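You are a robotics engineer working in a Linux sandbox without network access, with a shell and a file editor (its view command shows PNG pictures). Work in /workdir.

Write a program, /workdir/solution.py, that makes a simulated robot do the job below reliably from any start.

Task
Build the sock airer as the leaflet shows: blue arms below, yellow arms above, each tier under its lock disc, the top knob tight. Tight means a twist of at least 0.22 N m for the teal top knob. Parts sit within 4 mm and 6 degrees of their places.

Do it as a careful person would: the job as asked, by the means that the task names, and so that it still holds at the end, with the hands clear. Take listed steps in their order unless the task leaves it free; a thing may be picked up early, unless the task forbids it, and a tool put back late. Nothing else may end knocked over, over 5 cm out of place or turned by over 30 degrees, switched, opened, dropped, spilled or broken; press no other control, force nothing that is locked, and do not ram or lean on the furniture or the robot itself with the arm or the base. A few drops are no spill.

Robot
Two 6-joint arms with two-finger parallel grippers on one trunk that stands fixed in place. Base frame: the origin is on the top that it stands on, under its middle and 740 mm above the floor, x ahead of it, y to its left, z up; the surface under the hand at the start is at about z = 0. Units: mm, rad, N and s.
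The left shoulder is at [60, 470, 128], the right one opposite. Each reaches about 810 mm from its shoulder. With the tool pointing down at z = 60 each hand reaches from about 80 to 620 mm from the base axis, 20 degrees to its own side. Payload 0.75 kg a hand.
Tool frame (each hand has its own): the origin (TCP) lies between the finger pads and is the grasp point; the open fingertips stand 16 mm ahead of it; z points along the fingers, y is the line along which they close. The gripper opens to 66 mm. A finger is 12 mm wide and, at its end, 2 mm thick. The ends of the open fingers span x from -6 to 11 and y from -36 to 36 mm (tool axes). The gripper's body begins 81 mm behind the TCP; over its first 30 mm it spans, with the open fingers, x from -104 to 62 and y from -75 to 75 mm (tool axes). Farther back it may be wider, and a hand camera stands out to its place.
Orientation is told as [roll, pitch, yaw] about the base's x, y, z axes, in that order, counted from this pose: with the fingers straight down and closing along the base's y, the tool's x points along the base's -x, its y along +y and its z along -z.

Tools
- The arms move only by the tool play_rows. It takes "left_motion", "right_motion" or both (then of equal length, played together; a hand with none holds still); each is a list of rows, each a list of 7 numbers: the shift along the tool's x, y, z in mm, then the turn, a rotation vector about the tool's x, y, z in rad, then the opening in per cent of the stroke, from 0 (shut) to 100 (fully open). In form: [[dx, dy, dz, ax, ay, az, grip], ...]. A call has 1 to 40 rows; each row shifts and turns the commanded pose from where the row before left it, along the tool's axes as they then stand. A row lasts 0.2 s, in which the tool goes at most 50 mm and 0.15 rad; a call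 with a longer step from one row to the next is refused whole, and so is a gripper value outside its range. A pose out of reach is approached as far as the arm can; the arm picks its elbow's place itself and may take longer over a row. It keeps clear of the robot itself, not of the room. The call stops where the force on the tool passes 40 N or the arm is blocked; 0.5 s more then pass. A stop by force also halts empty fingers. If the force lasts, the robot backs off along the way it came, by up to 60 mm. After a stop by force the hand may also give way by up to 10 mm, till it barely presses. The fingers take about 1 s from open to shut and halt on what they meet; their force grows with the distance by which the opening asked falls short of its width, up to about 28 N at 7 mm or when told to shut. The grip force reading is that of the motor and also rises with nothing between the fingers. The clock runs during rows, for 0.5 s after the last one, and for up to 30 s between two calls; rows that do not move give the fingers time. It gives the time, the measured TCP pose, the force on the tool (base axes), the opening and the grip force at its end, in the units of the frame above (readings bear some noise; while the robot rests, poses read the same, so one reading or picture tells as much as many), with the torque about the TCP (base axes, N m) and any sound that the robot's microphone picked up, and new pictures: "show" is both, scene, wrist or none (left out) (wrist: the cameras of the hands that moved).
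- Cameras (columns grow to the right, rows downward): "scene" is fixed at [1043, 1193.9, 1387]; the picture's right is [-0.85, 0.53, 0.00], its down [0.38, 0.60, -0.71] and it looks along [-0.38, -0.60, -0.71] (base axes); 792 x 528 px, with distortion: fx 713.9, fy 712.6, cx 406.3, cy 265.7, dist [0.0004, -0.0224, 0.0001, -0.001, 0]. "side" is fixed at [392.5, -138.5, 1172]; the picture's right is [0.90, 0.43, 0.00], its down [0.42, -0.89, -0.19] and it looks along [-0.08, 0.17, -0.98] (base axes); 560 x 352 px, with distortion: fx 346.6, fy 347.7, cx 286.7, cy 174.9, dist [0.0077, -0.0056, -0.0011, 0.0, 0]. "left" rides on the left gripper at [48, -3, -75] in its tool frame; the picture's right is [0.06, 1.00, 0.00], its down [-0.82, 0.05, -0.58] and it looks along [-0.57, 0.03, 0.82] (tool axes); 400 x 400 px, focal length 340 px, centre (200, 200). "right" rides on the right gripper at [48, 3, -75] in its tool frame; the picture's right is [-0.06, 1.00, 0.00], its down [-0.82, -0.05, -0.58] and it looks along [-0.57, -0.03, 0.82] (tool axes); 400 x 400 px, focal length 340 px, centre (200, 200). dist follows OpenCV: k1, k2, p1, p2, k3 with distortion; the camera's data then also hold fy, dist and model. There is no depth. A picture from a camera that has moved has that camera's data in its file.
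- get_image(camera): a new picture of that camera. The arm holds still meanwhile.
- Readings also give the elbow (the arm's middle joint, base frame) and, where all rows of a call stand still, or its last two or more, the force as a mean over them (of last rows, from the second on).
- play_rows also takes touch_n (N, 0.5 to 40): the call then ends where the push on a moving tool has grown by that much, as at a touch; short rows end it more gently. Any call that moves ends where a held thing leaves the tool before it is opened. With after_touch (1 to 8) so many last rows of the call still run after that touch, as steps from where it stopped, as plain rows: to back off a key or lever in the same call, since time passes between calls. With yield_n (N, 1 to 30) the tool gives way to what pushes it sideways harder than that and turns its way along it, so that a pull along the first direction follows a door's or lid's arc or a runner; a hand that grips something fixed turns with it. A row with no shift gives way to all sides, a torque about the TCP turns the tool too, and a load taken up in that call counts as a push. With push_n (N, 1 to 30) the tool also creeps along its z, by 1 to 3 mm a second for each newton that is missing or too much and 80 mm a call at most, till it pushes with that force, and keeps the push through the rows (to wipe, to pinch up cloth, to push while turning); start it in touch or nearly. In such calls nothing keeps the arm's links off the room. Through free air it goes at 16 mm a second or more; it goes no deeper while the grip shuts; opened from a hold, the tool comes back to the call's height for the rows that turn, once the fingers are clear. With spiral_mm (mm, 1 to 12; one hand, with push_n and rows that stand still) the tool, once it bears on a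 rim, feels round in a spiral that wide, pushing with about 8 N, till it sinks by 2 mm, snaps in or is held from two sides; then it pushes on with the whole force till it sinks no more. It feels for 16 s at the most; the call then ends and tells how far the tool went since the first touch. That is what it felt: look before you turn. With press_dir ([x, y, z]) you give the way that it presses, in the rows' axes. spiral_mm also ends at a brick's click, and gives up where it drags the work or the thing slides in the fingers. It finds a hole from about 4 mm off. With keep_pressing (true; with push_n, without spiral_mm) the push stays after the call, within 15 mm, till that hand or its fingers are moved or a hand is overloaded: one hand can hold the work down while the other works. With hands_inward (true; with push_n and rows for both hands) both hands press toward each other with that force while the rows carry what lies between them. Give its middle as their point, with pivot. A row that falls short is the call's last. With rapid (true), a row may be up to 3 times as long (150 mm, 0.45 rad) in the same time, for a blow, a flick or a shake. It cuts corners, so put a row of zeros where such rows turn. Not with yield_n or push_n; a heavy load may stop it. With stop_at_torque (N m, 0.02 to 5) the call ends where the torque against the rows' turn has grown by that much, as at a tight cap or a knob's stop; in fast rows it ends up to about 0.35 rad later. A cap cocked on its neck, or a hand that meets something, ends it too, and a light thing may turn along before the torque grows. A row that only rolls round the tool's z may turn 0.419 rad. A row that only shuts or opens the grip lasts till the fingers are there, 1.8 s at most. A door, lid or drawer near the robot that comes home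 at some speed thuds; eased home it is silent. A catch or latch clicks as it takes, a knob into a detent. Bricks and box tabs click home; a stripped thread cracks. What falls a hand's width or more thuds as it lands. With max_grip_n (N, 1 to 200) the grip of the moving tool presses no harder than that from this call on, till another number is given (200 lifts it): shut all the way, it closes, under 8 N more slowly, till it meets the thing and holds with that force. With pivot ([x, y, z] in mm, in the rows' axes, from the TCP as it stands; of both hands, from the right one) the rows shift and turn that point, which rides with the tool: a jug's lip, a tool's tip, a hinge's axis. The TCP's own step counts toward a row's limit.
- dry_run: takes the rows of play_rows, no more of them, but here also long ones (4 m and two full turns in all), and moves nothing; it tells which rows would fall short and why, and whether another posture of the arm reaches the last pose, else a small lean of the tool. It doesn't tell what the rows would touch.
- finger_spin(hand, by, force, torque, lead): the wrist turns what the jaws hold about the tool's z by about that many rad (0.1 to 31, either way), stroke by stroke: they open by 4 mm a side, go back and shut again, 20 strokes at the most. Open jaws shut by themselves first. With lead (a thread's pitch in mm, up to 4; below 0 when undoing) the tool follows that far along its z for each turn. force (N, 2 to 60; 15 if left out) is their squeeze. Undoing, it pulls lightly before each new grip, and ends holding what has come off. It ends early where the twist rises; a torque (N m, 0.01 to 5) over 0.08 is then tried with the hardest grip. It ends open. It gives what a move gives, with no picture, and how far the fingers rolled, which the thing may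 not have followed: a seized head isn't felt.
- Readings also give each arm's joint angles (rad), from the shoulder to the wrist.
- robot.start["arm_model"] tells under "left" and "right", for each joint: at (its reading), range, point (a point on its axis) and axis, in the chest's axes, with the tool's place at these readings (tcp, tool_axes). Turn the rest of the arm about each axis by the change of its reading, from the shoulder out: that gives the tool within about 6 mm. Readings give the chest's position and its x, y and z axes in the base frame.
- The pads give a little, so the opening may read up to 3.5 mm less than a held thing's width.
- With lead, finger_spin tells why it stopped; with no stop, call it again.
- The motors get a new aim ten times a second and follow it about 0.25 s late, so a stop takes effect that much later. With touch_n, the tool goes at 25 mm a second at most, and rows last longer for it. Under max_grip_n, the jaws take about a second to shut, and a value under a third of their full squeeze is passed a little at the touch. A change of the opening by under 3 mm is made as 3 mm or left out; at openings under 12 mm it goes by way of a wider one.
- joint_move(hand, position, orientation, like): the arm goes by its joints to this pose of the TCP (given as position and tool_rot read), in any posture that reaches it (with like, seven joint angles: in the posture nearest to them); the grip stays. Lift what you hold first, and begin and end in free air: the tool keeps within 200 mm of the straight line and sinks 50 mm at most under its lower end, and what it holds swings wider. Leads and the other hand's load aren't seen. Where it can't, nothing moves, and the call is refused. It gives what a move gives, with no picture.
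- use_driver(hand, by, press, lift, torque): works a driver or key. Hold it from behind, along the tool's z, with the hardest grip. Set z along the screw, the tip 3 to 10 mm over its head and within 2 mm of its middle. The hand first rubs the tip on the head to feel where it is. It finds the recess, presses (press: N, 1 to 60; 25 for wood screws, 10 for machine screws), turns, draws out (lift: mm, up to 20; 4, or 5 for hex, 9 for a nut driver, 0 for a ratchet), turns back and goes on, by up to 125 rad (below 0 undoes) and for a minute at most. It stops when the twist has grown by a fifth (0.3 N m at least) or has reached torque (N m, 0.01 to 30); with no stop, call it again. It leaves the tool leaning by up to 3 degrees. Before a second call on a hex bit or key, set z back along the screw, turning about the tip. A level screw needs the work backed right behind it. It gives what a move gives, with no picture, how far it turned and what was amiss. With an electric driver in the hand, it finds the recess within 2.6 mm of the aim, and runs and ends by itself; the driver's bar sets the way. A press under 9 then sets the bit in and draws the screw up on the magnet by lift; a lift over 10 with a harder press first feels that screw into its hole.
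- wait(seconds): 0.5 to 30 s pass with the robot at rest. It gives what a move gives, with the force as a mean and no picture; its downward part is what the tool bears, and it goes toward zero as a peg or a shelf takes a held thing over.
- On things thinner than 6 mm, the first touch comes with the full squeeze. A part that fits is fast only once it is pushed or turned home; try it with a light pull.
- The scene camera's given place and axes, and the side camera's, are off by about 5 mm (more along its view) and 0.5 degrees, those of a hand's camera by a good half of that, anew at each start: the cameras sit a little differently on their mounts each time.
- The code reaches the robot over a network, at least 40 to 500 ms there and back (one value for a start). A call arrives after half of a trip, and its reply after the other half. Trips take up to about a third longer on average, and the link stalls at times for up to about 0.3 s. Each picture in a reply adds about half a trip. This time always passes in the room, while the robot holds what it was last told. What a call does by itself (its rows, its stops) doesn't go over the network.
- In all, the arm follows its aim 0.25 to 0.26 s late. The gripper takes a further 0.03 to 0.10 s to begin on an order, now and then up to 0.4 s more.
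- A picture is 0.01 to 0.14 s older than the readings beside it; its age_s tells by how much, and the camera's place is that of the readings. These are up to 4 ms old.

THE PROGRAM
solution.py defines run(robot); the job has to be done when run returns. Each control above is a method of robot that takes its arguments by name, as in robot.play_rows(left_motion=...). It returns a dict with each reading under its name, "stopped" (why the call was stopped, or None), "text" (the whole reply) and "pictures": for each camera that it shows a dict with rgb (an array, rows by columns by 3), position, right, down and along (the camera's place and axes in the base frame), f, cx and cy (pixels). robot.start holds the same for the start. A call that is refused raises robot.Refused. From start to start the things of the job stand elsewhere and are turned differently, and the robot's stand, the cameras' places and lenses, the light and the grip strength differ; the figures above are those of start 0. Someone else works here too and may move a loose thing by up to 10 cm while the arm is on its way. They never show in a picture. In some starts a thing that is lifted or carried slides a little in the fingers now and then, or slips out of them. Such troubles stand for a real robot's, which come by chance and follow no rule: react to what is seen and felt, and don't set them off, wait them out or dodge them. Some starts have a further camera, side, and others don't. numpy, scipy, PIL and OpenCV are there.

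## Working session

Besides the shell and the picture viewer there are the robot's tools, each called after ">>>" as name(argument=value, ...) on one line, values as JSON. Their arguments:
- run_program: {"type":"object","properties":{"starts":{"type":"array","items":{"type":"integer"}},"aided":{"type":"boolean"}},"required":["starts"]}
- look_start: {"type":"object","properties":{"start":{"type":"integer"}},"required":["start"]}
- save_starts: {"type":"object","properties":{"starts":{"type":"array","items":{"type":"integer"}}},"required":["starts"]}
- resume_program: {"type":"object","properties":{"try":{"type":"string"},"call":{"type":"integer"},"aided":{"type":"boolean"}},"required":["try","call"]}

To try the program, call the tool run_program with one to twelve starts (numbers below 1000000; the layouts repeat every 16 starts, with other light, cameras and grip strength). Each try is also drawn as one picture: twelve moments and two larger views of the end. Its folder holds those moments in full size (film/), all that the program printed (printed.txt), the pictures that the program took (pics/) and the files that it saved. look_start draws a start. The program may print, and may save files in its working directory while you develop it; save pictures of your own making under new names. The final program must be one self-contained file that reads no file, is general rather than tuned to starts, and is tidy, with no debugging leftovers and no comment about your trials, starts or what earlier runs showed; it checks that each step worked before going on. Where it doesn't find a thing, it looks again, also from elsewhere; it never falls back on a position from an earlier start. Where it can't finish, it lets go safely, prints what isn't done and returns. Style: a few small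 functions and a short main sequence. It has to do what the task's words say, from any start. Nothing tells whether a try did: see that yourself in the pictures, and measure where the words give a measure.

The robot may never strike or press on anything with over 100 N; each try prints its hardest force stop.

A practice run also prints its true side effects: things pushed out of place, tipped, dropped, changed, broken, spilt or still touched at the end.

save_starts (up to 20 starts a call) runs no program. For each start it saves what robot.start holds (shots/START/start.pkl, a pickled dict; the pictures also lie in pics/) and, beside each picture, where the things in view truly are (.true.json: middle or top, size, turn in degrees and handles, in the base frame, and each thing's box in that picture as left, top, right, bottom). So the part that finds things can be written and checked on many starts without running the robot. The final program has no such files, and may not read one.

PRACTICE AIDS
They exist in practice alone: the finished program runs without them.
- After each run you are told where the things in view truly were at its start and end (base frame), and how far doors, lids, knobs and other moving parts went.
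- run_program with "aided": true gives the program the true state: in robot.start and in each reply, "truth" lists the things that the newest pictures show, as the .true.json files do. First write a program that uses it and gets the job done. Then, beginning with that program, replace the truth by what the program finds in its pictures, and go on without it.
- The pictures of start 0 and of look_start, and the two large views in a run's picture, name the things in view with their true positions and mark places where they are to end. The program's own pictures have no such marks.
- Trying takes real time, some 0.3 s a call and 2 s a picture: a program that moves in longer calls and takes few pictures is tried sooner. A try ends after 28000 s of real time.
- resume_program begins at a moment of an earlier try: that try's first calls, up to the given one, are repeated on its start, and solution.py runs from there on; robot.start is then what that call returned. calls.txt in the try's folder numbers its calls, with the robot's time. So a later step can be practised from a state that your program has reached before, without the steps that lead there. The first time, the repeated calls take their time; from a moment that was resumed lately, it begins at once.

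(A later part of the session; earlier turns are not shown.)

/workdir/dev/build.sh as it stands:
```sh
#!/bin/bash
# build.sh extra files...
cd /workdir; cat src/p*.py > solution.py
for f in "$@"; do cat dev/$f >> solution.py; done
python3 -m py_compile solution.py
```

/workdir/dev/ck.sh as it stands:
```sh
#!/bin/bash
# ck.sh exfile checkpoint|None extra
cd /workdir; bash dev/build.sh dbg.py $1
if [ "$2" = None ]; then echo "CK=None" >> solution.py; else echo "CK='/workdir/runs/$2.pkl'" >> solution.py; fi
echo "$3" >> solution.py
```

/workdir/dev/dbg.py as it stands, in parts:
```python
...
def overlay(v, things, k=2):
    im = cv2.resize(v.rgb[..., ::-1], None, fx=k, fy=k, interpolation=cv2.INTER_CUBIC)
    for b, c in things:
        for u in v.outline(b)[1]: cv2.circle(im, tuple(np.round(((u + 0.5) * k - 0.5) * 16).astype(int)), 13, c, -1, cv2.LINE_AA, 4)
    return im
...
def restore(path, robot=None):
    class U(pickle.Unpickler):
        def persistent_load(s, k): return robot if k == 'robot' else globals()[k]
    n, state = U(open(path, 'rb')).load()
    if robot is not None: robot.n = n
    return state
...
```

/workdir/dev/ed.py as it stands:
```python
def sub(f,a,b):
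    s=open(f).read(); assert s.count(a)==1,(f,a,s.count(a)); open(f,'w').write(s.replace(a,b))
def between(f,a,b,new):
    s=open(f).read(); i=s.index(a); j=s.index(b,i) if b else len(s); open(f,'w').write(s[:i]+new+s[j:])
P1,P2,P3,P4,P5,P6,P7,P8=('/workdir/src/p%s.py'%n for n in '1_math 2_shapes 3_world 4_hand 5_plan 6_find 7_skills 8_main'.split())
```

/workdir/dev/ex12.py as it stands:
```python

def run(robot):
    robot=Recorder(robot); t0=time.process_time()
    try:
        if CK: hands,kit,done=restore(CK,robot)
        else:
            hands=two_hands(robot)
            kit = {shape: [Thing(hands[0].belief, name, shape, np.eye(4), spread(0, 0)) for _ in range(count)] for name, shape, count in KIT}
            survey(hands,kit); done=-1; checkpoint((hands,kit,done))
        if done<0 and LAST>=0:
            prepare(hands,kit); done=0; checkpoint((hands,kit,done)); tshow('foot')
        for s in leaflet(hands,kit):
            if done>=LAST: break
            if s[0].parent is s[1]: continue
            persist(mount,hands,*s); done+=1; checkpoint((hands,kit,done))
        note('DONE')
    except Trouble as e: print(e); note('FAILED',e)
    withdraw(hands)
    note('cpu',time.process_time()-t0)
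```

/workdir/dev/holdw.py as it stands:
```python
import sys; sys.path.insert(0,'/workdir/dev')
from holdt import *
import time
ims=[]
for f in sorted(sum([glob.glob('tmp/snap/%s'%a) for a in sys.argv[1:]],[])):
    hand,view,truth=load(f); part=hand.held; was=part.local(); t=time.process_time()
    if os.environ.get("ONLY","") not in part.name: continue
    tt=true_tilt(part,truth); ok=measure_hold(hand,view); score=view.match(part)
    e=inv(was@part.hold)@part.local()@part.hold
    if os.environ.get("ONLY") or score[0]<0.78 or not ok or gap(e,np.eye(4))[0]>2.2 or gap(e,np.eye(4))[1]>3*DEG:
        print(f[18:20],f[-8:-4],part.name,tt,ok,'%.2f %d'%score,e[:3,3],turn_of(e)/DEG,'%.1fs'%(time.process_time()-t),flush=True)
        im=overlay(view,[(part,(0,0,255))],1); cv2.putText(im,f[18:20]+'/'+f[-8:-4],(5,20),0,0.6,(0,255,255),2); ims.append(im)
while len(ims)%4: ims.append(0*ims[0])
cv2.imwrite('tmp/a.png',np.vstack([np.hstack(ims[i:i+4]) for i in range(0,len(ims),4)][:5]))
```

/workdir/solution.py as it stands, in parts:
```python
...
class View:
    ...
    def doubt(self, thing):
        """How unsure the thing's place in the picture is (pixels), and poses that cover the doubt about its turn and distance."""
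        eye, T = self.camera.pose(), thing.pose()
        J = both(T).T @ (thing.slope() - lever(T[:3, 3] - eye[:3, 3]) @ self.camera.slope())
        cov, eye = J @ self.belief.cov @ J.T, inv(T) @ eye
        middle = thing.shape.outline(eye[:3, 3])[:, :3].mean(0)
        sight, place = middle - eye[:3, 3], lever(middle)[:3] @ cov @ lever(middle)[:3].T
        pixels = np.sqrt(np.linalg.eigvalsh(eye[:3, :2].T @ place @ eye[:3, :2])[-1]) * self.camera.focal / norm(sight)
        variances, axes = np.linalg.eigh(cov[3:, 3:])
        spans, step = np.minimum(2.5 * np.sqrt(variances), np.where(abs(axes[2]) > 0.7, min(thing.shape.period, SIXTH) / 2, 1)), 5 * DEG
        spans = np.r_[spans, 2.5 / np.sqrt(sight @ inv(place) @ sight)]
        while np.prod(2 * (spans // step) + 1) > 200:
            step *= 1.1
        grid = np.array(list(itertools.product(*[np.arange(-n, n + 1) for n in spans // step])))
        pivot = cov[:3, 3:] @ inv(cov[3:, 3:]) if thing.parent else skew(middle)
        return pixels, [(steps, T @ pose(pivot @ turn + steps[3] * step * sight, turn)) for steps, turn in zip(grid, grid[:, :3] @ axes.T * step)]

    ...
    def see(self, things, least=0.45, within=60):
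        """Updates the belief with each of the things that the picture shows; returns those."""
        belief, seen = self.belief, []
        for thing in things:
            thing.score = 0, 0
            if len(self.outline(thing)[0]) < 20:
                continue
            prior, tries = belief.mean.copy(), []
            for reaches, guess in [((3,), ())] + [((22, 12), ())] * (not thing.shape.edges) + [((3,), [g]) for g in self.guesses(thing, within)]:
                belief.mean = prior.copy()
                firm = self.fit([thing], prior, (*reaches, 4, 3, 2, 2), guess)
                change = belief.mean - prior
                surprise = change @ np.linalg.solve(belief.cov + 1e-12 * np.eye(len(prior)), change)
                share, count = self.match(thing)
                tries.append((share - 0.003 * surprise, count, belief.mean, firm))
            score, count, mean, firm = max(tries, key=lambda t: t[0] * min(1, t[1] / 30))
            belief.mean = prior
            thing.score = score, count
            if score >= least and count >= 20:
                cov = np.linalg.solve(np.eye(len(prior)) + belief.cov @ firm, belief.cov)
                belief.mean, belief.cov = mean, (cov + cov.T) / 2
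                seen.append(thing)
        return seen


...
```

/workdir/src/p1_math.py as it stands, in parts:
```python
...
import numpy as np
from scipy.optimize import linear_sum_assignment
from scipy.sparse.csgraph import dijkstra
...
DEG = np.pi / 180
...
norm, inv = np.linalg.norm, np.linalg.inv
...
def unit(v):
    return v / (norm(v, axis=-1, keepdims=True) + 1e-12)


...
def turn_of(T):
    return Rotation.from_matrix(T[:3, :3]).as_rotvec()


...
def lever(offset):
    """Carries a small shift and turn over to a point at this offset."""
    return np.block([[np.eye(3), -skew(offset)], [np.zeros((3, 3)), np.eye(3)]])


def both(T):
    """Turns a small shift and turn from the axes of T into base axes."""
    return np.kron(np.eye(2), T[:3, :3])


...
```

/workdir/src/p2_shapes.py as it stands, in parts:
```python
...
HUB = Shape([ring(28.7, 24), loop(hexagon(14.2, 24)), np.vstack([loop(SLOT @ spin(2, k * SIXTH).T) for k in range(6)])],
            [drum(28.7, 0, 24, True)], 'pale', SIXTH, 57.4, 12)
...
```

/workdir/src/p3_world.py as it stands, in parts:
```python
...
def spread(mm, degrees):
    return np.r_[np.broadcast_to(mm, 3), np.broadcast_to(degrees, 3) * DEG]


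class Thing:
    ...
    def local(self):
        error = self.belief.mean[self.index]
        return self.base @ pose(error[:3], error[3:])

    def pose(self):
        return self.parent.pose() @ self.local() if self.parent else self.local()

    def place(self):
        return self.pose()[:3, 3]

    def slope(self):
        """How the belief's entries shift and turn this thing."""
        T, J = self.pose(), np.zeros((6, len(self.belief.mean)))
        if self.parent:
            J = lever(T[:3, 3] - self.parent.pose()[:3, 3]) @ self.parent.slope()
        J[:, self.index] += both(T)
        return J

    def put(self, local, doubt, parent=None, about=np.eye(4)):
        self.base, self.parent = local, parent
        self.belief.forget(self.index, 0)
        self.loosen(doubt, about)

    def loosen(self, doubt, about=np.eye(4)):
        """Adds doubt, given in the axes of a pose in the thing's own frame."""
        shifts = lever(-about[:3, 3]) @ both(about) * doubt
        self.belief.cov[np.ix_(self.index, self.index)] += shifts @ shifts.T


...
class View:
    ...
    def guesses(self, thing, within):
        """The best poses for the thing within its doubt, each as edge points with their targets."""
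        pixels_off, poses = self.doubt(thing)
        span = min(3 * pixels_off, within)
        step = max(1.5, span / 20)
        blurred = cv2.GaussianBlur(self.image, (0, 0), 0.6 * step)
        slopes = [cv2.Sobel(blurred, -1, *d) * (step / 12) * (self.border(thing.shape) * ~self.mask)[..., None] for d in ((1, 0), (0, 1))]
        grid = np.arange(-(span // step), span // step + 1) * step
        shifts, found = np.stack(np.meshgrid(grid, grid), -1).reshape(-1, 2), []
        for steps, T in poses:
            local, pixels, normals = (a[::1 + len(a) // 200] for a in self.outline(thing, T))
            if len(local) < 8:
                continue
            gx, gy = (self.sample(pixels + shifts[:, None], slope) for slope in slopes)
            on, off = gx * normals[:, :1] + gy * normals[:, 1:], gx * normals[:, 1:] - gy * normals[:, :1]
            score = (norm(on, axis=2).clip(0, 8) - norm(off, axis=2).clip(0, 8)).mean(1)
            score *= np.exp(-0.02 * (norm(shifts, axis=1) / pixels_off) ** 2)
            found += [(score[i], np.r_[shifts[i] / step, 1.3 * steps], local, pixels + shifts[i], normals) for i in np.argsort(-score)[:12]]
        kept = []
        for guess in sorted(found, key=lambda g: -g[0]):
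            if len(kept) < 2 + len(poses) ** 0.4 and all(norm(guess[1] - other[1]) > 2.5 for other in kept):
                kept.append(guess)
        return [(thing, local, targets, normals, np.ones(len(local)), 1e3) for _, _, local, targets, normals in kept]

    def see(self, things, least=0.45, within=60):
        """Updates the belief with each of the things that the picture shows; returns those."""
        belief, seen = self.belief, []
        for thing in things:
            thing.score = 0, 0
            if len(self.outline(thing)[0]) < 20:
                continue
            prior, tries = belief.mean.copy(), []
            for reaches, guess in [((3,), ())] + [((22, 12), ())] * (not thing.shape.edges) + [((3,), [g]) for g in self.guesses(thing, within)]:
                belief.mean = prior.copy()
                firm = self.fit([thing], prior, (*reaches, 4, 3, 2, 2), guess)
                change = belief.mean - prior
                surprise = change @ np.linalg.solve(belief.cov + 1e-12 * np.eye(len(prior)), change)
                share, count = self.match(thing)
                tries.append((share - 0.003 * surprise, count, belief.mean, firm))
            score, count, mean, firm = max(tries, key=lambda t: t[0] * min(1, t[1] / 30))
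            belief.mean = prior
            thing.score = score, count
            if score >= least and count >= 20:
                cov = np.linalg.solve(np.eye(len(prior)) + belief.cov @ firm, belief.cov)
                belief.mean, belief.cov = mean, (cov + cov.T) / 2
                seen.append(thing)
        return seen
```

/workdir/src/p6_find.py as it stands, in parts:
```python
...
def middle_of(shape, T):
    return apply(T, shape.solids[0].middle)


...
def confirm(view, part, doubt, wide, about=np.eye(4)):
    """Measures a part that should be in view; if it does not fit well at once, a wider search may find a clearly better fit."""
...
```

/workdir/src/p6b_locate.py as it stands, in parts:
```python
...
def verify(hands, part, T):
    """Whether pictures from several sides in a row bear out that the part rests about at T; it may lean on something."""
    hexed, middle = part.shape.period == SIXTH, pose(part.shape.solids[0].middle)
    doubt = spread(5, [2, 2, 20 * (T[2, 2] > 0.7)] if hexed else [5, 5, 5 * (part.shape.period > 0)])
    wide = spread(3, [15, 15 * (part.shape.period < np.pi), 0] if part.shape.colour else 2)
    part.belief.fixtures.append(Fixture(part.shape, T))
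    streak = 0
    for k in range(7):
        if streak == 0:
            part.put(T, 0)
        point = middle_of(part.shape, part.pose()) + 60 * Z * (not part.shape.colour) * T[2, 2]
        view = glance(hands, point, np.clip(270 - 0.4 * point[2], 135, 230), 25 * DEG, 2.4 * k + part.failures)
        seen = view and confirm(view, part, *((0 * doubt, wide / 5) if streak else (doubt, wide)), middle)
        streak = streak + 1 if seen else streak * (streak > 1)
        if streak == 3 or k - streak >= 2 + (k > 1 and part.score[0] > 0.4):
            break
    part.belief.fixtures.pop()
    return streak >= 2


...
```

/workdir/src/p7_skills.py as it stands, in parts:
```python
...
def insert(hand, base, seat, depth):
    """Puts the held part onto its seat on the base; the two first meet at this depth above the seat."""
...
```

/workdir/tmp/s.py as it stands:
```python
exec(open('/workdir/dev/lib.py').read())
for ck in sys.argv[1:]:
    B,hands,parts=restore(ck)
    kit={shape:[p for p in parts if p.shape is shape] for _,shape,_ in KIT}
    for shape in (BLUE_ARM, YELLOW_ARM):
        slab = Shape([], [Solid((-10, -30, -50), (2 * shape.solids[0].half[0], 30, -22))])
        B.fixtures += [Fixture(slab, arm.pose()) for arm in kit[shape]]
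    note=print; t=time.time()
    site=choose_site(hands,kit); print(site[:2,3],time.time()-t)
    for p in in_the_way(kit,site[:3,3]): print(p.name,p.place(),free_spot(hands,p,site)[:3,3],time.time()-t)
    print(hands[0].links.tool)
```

```bash
cd /workdir; cat dev/holdt.py | head -24; cat > dev/tilt.py <<'E'
import sys,time; sys.path.insert(0,'/workdir/dev')
from holdt import *
ims=[]
for wide in eval(sys.argv[1]):
  for n in (264,266,268):
    view,part,how,truth=restore('tmp/snap/027_start23/conf%04d.pkl'%n)
    t=time.process_time(); ok=confirm(view,part,how[0],spread(*wide),how[2])
    print(wide,n,ok,part.score,middle_of(part.shape,part.pose()),np.arccos(part.pose()[2,2])/DEG,'%.1fs'%(time.process_time()-t))
    ims.append(overlay(view,[(part,(0,0,255))],1))
cv2.imwrite('tmp/a.png',np.vstack([np.hstack(ims[i:i+3]) for i in range(0,len(ims),3)]))
E
python3 dev/tilt.py "[(3,[15,15,0]),([3,3,8],[22,22,0]),([5,5,10],[25,25,0])]"
```

```text
import sys; sys.path.insert(0,'/workdir')
import solution as S
from solution import *
import glob
S.View.see=S._see; S.note=lambda *a:None
def load(f):
    hand,view,truth=restore(f); view.image=cv2.GaussianBlur(view.rgb.astype(np.float32),(0,0),0.7); view.borders={}; return hand,view,truth
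def true_tilt(part,truth):
    m=apply(part.pose(),part.shape.skin.min(0)/2+part.shape.skin.max(0)/2)
    c=[(norm(np.array(t['centre'])-m),t) for t in truth if part.name.split()[-1] in t['name'] and (part.name.split()[0] in t['name'])]
    c=[x for x in c if x[0]<35 and x[1]['centre'][2]>part.pose()[2,3]-30]
    return min(c,key=lambda x:x[0])[1]['tilt'] if c else -1
if __name__=='__main__':
  for f in sorted(sum([glob.glob('tmp/snap/%s'%a) for a in sys.argv[1:]],[])):
    hand,view,truth=load(f); part=hand.held; b=part.belief; before=b.mean.copy(),b.cov.copy(); was=part.local(); out=[]
    tt=true_tilt(part,truth)
    for d in (spread([0.3,0,0.3],[0,0.2,0]),spread([3,0.3,3],[0.5,8,1])):
        b.mean,b.cov=before[0].copy(),before[1].copy(); part.loosen(d,part.hold); view.see([part],0.1)
        e=inv(was@part.hold)@part.local()@part.hold
        out.append((part.score[0],part.score[1],e[0,3],e[2,3],turn_of(e)[1]/DEG,np.arccos(min(1,part.pose()[2,2]))/DEG))
    print(f[9:],part.name.replace(' ','_'),tt,*['%.2f %d %.1f %.1f %.1f %.1f'%o for o in out],flush=True)
(3, [15, 15, 0]) 264 False (np.float64(0.2854686073525009), 141) [390.71 -15.42  12.  ] 0.0 7.7s
(3, [15, 15, 0]) 266 False (np.float64(0.25542549774795276), 143) [390.71 -15.42  12.  ] 0.0 7.5s
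(3, [15, 15, 0]) 268 False (np.float64(0.2771040756463523), 126) [390.71 -15.42  12.  ] 0.0 7.2s
([3, 3, 8], [22, 22, 0]) 264 False (np.float64(0.2936415979254237), 153) [390.71 -15.42  12.  ] 0.0 7.6s
([3, 3, 8], [22, 22, 0]) 266 False (np.float64(0.29566910554337644), 147) [390.71 -15.42  12.  ] 0.0 7.8s
([3, 3, 8], [22, 22, 0]) 268 False (np.float64(0.3212112170307877), 149) [390.71 -15.42  12.  ] 0.0 7.7s
([5, 5, 10], [25, 25, 0]) 264 False (np.float64(0.28675021241954146), 147) [390.71 -15.42  12.  ] 0.0 7.6s
([5, 5, 10], [25, 25, 0]) 266 False (np.float64(0.2587032754283917), 124) [390.71 -15.42  12.  ] 0.0 8.6s
([5, 5, 10], [25, 25, 0]) 268 False (np.float64(0.31140978976248956), 146) [390.71 -15.42  12.  ] 0.0 8.1s
```

```bash
cd /workdir; cp solution.py tmp/sol_keep.py; sed -i 's/while np.prod(2 \* (spans \/\/ step) + 1) > 200:/while np.prod(2 * (spans \/\/ step) + 1) > 900:/' solution.py; python3 dev/tilt.py "[([3,3,8],[22,22,0])]"; sed -i 's/\[((3,), \[g\]) for g in/[((6,), [g]) for g in/' solution.py;  python3 dev/tilt.py "[([3,3,8],[22,22,0])]"; cp tmp/sol_keep.py solution.py;  sed -i 's/\[((3,), \[g\]) for g in/[((8,8,6), [g]) for g in/' solution.py;  python3 dev/tilt.py "[([3,3,8],[22,22,0])]"; cp tmp/sol_keep.py solution.py
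```

```text
([3, 3, 8], [22, 22, 0]) 264 False (np.float64(0.27118992115679924), 139) [390.71 -15.42  12.  ] 0.0 29.8s
([3, 3, 8], [22, 22, 0]) 266 False (np.float64(0.3461359041771999), 154) [390.71 -15.42  12.  ] 0.0 28.6s
([3, 3, 8], [22, 22, 0]) 268 False (np.float64(0.28331664602942014), 153) [390.71 -15.42  12.  ] 0.0 28.1s
([3, 3, 8], [22, 22, 0]) 264 False (np.float64(0.27118992115679924), 139) [390.71 -15.42  12.  ] 0.0 28.7s
([3, 3, 8], [22, 22, 0]) 266 False (np.float64(0.3461359041771999), 154) [390.71 -15.42  12.  ] 0.0 27.3s
([3, 3, 8], [22, 22, 0]) 268 False (np.float64(0.28331664602942014), 153) [390.71 -15.42  12.  ] 0.0 29.3s
([3, 3, 8], [22, 22, 0]) 264 False (np.float64(0.32725357653827675), 138) [390.71 -15.42  12.  ] 0.0 8.5s
([3, 3, 8], [22, 22, 0]) 266 False (np.float64(0.28874408055259526), 157) [390.71 -15.42  12.  ] 0.0 8.6s
([3, 3, 8], [22, 22, 0]) 268 False (np.float64(0.347012609177504), 140) [390.71 -15.42  12.  ] 0.0 8.8s
```

```bash
cd /workdir; cat > dev/tilt2.py <<'E'
import sys,time; sys.path.insert(0,'/workdir/dev')
from holdt import *
ims=[]
for n in (264,266,268):
    view,part,how,truth=restore('tmp/snap/027_start23/conf%04d.pkl'%n)
    b=part.belief; other=[t for t in b.things if t.shape is HUB][0]; m=middle_of(HUB,part.pose()); d=unit((m-other.place())*[1,1,0])
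    print(other.place(),m,[(t['centre'],t['tilt']) for t in truth if 'hub' in t['name']])
    T=pose(m*[1,1,0]+29*Z,43*DEG*np.cross(Z,d))@pose(-12*Z); part.put(T,0)
    t=time.process_time(); ok=confirm(view,part,spread(5,[2,2,20]),spread(3,[5,5,0]),how[2])
    print(n,ok,part.score,middle_of(part.shape,part.pose()),np.arccos(part.pose()[2,2])/DEG,'%.1fs'%(time.process_time()-t))
    ims.append(overlay(view,[(part,(0,0,255))],2)[150:650,200:700])
cv2.imwrite('tmp/a.png',np.hstack(ims))
E
python3 dev/tilt2.py
```

```text
[427.4  -46.88   0.11] [390.71 -15.42  12.  ] [([439.0, -53.0, 12.0], 0), ([407.0, -27.0, 29.0], 137)]
264 True (np.float64(0.9029174549598599), 158) [395.87 -21.97  29.2 ] 43.2758774553167 3.1s
[427.39 -46.88   0.12] [390.71 -15.42  12.  ] [([439.0, -53.0, 12.0], 0), ([407.0, -27.0, 29.0], 137)]
266 True (np.float64(0.9060253344698329), 160) [395.74 -21.7   29.01] 43.25773210099989 3.2s
[427.54 -46.91   0.07] [390.71 -15.42  12.  ] [([439.0, -53.0, 12.0], 0), ([407.0, -27.0, 29.0], 137)]
268 True (np.float64(0.8223954617554152), 147) [396.68 -21.73  29.68] 43.14728473988258 2.8s
```

View /workdir/tmp/a.png

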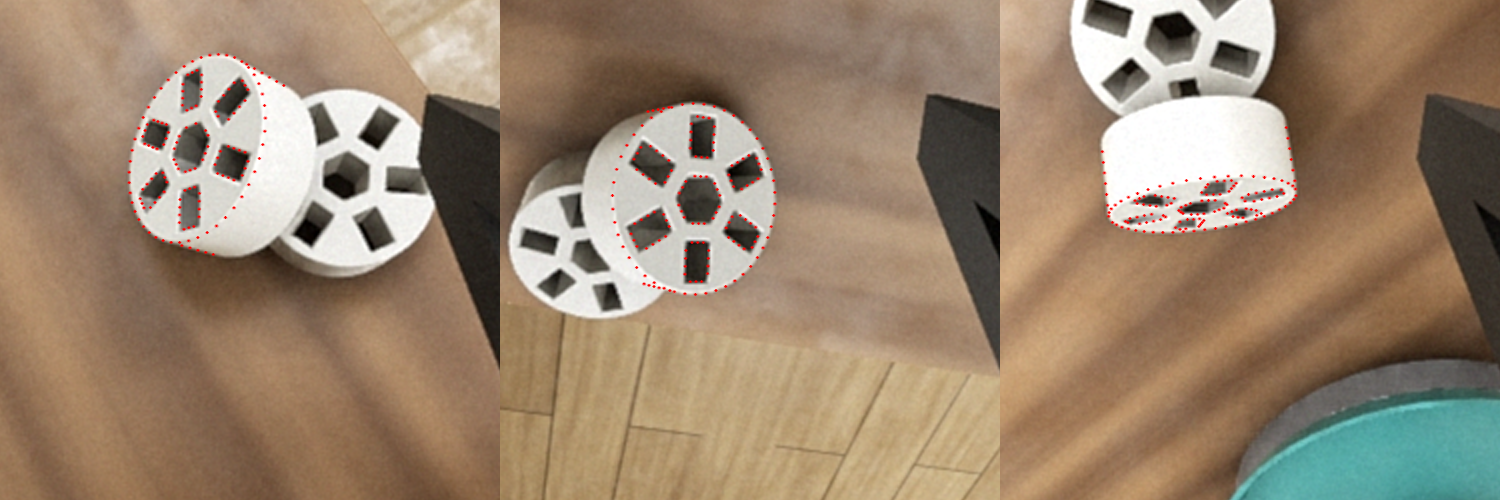

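```bash
cd /workdir; cp -r src tmp/src_027; cat > tmp/e.py <<'E'
import sys; sys.path.insert(0,'/workdir/dev')
from ed import *
sub(P1,"from scipy.optimize import","from scipy.linalg import block_diag\nfrom scipy.optimize import")
sub(P3,'''    def slope(self):
        """How the belief's entries shift and turn this thing."""''','''    def entries(self):
        """Carries a small shift and turn in the thing's own axes over to its entries of the belief."""
        turn = self.belief.mean[self.index[3:]]
        return block_diag(pose(turn=turn)[:3, :3], pose(turn=turn / 2)[:3, :3])

    def suppose(self, T):
        """Sets the belief's mean so that the thing is at T."""
        error = inv(self.base) @ self.local() @ inv(self.pose()) @ T
        self.belief.mean[self.index] = np.r_[error[:3, 3], turn_of(error)]

    def slope(self):
        """How the belief's entries shift and turn this thing."""''')
sub(P3,"J[:, self.index] += both(T)\n","J[:, self.index] += both(T) @ self.entries().T\n")
sub(P3,"shifts = lever(-about[:3, 3]) @ both(about) * doubt","shifts = self.entries() @ lever(-about[:3, 3]) @ both(about) * doubt")
sub(P3,'''"""The best poses for the thing within its doubt, each as edge points with their targets."""''','''"""The best poses for the thing within its doubt, each with its edge points and their targets."""''')
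sub(P3,"1.3 * steps], local, pixels + shifts[i], normals)","1.3 * steps], T, local, pixels + shifts[i], normals)")
sub(P3,"return [(thing, local, targets, normals, np.ones(len(local)), 1e3) for _, _, local, targets, normals in kept]","return [(T, [(thing, local, targets, normals, np.ones(len(local)), 1e3)]) for _, _, T, local, targets, normals in kept]")
sub(P3,'''            prior, tries = belief.mean.copy(), []
            for reaches, guess in [((3,), ())] + [((22, 12), ())] * (not thing.shape.edges) + [((3,), [g]) for g in self.guesses(thing, within)]:
                belief.mean = prior.copy()
''','''            prior, tries = belief.mean.copy(), []
            starts = [((3,), thing.pose(), ())] + [((22, 12), thing.pose(), ())] * (not thing.shape.edges)
            for reaches, T, guess in starts + [((3,), *guess) for guess in self.guesses(thing, within)]:
                belief.mean = prior.copy()
                thing.suppose(T)
''')
E
python3 tmp/e.py; bash dev/ck.sh ex12.py None "LAST=20"; python3 dev/tilt.py "[(3,[15,15,0]),([3,3,8],[20,20,0])]"
```

```text
(3, [15, 15, 0]) 264 True (np.float64(0.686270611284632), 158) [397.1  -18.37  17.89] 40.27545862877432 7.9s
(3, [15, 15, 0]) 266 True (np.float64(0.8446082508901244), 159) [397.19 -21.41  26.75] 42.84200665767194 7.6s
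(3, [15, 15, 0]) 268 False (np.float64(0.31968858468519257), 149) [390.71 -15.42  12.  ] 0.0 6.9s
([3, 3, 8], [20, 20, 0]) 264 True (np.float64(0.8689474259487824), 157) [396.09 -21.82  28.43] 43.08633207161937 7.6s
([3, 3, 8], [20, 20, 0]) 266 True (np.float64(0.8968173398918252), 161) [398.29 -21.11  25.28] 43.46754475432483 7.8s
([3, 3, 8], [20, 20, 0]) 268 False (np.float64(0.48767145003676243), 111) [390.71 -15.42  12.  ] 0.0 7.6s
```

```bash
cd /workdir; cat > tmp/e.py <<'E'
import sys; sys.path.insert(0,'/workdir/dev')
from ed import *
sub('/workdir/src/p6b_locate.py',"wide = spread(3, [15, 15 * (part.shape.period < np.pi), 0] if part.shape.colour else 2)","wide = spread([3, 3, 7], [18, 18 * (part.shape.period < np.pi), 0]) if part.shape.colour else spread(3, 2)")
E
python3 tmp/e.py; bash dev/ck.sh ex12.py None "LAST=20"; ls tmp/snap; time python3 dev/holdw.py '026_start27/hold*' '026_start31/hold*'
```

```text
026_start16
026_start18
026_start19
026_start22
026_start23
026_start24
026_start25
026_start28
026_start29
026_start30
027_start23Traceback (most recent call last):
  File "/workdir/dev/holdw.py", line 14, in <module>
    cv2.imwrite('tmp/a.png',np.vstack([np.hstack(ims[i:i+4]) for i in range(0,len(ims),4)][:5]))
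                            ~~~~~~~~~^^^^^^^^^^^^^^^^^^^^^^^^^^^^^^^^^^^^^^^^^^^^^^^^^^^^^^^^^^
    return _nx.concatenate(arrs, 0, dtype=dtype, casting=casting)
           ~~~~~~~~~~~~~~~^^^^^^^^^^^^^^^^^^^^^^^^^^^^^^^^^^^^^^^
ValueError: need at least one array to concatenate

real	0m0.535s
user	0m0.693s
sys	0m0.035s
```

```bash
cd /workdir; time python3 dev/holdw.py '026_start1[68]/hold*' '026_start2[24]/hold*' 2>&1 | tail -30
```

```text
16 0094 hub 0 True 0.78 145 [-0.01  0.15  0.75] [ 0.08 -0.07  0.08] 0.2s
16 0384 blue arm 4 True 0.88 68 [-0.22  0.09  1.53] [ 0.05  3.93 -0.53] 1.9s
16 0462 hub 1 True 0.69 135 [-0.24  0.03  0.3 ] [ 0.07 -0.22  0.15] 1.7s
16 0465 hub 0 True 0.67 134 [-0.03 -0.01 -0.03] [ 0.09 -0.08  0.04] 2.0s
16 0687 knob -1 True 0.98 44 [ 0.79 -0.03 -2.26] [0.02 0.18 0.03] 1.1s
18 0193 long pole 1 True 0.92 92 [-1.56  0.11  5.08] [-0.04  1.91  0.34] 1.2s
18 0471 short pole 1 True 0.68 82 [ 0.42 -0.47  5.12] [ 0.12 -3.49  0.1 ] 1.4s
18 0474 short pole 1 True 0.91 81 [-5.2   0.21 16.1 ] [-0.44  0.33  0.24] 2.7s
18 0489 short pole 3 True 0.61 71 [-1.38 -0.54  0.54] [-0.03 -4.44 -0.56] 1.4s
18 0503 short pole 5 True 0.53 59 [  1.08  -0.27 -12.17] [-0.13 -2.51 -0.55] 1.4s
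18 0506 short pole 3 True 0.67 52 [ 2.99 -0.79 -8.33] [ 0.02 -1.28 -1.26] 1.3s
18 0576 hub 1 True 0.61 133 [0.05 0.1  0.81] [ 0.23  0.18 -0.12] 1.7s
18 0579 hub 1 True 0.77 134 [-0.12 -0.09 -0.41] [0.05 0.83 0.11] 2.2s
18 0623 yellow arm 2 True 0.98 41 [-1.29 -0.24 -0.38] [0.13 3.46 0.71] 1.8s
18 0627 yellow arm 2 True 0.92 115 [ 1.79 -0.11 -1.29] [-0.36 -0.05  0.18] 0.5s
18 0783 yellow arm 1 True 0.61 41 [-0.01  0.02 -0.06] [0.01 0.05 0.09] 2.3s
22 0060 hub 0 True 0.77 138 [-0.25  0.17  0.17] [ 0.02 -0.25  0.09] 0.3s
22 0193 hub 0 True 0.74 136 [-0.22 -0.02  0.12] [-0.03 -0.1  -0.04] 2.4s
22 0424 hub 0 True 0.68 133 [-0.13  0.18  0.2 ] [0.27 0.18 0.03] 2.4s
22 0427 hub 3 True 0.73 138 [ 1.4  -0.23  4.14] [-0.13  4.67  1.39] 2.1s
22 0528 yellow arm 7 True 0.95 44 [-2.34 -0.02 -1.96] [ 0.    0.08 -0.01] 0.6s
22 0543 yellow arm 7 True 0.93 44 [-2.71 -0.01 -2.29] [ 0.01  0.03 -0.02] 0.7s
22 0559 yellow arm 13 True 0.93 60 [-0.33 -0.22 -3.59] [ -0.6  -10.06   0.13] 2.1s
22 1021 knob -1 True 0.99 41 [-1.81  0.21  1.54] [ 0.18 -5.22 -0.34] 1.2s
24 0355 lock disc -1 True 0.74 85 [-0.08 -0.01  0.07] [ 0.09 -0.03  0.05] 1.6s
24 0410 hub 1 True 0.75 137 [-0.05  0.    0.22] [ 0.    0.22 -0.08] 0.3s
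real	0m59.001s
user	1m40.031s
sys	0m1.625s
```

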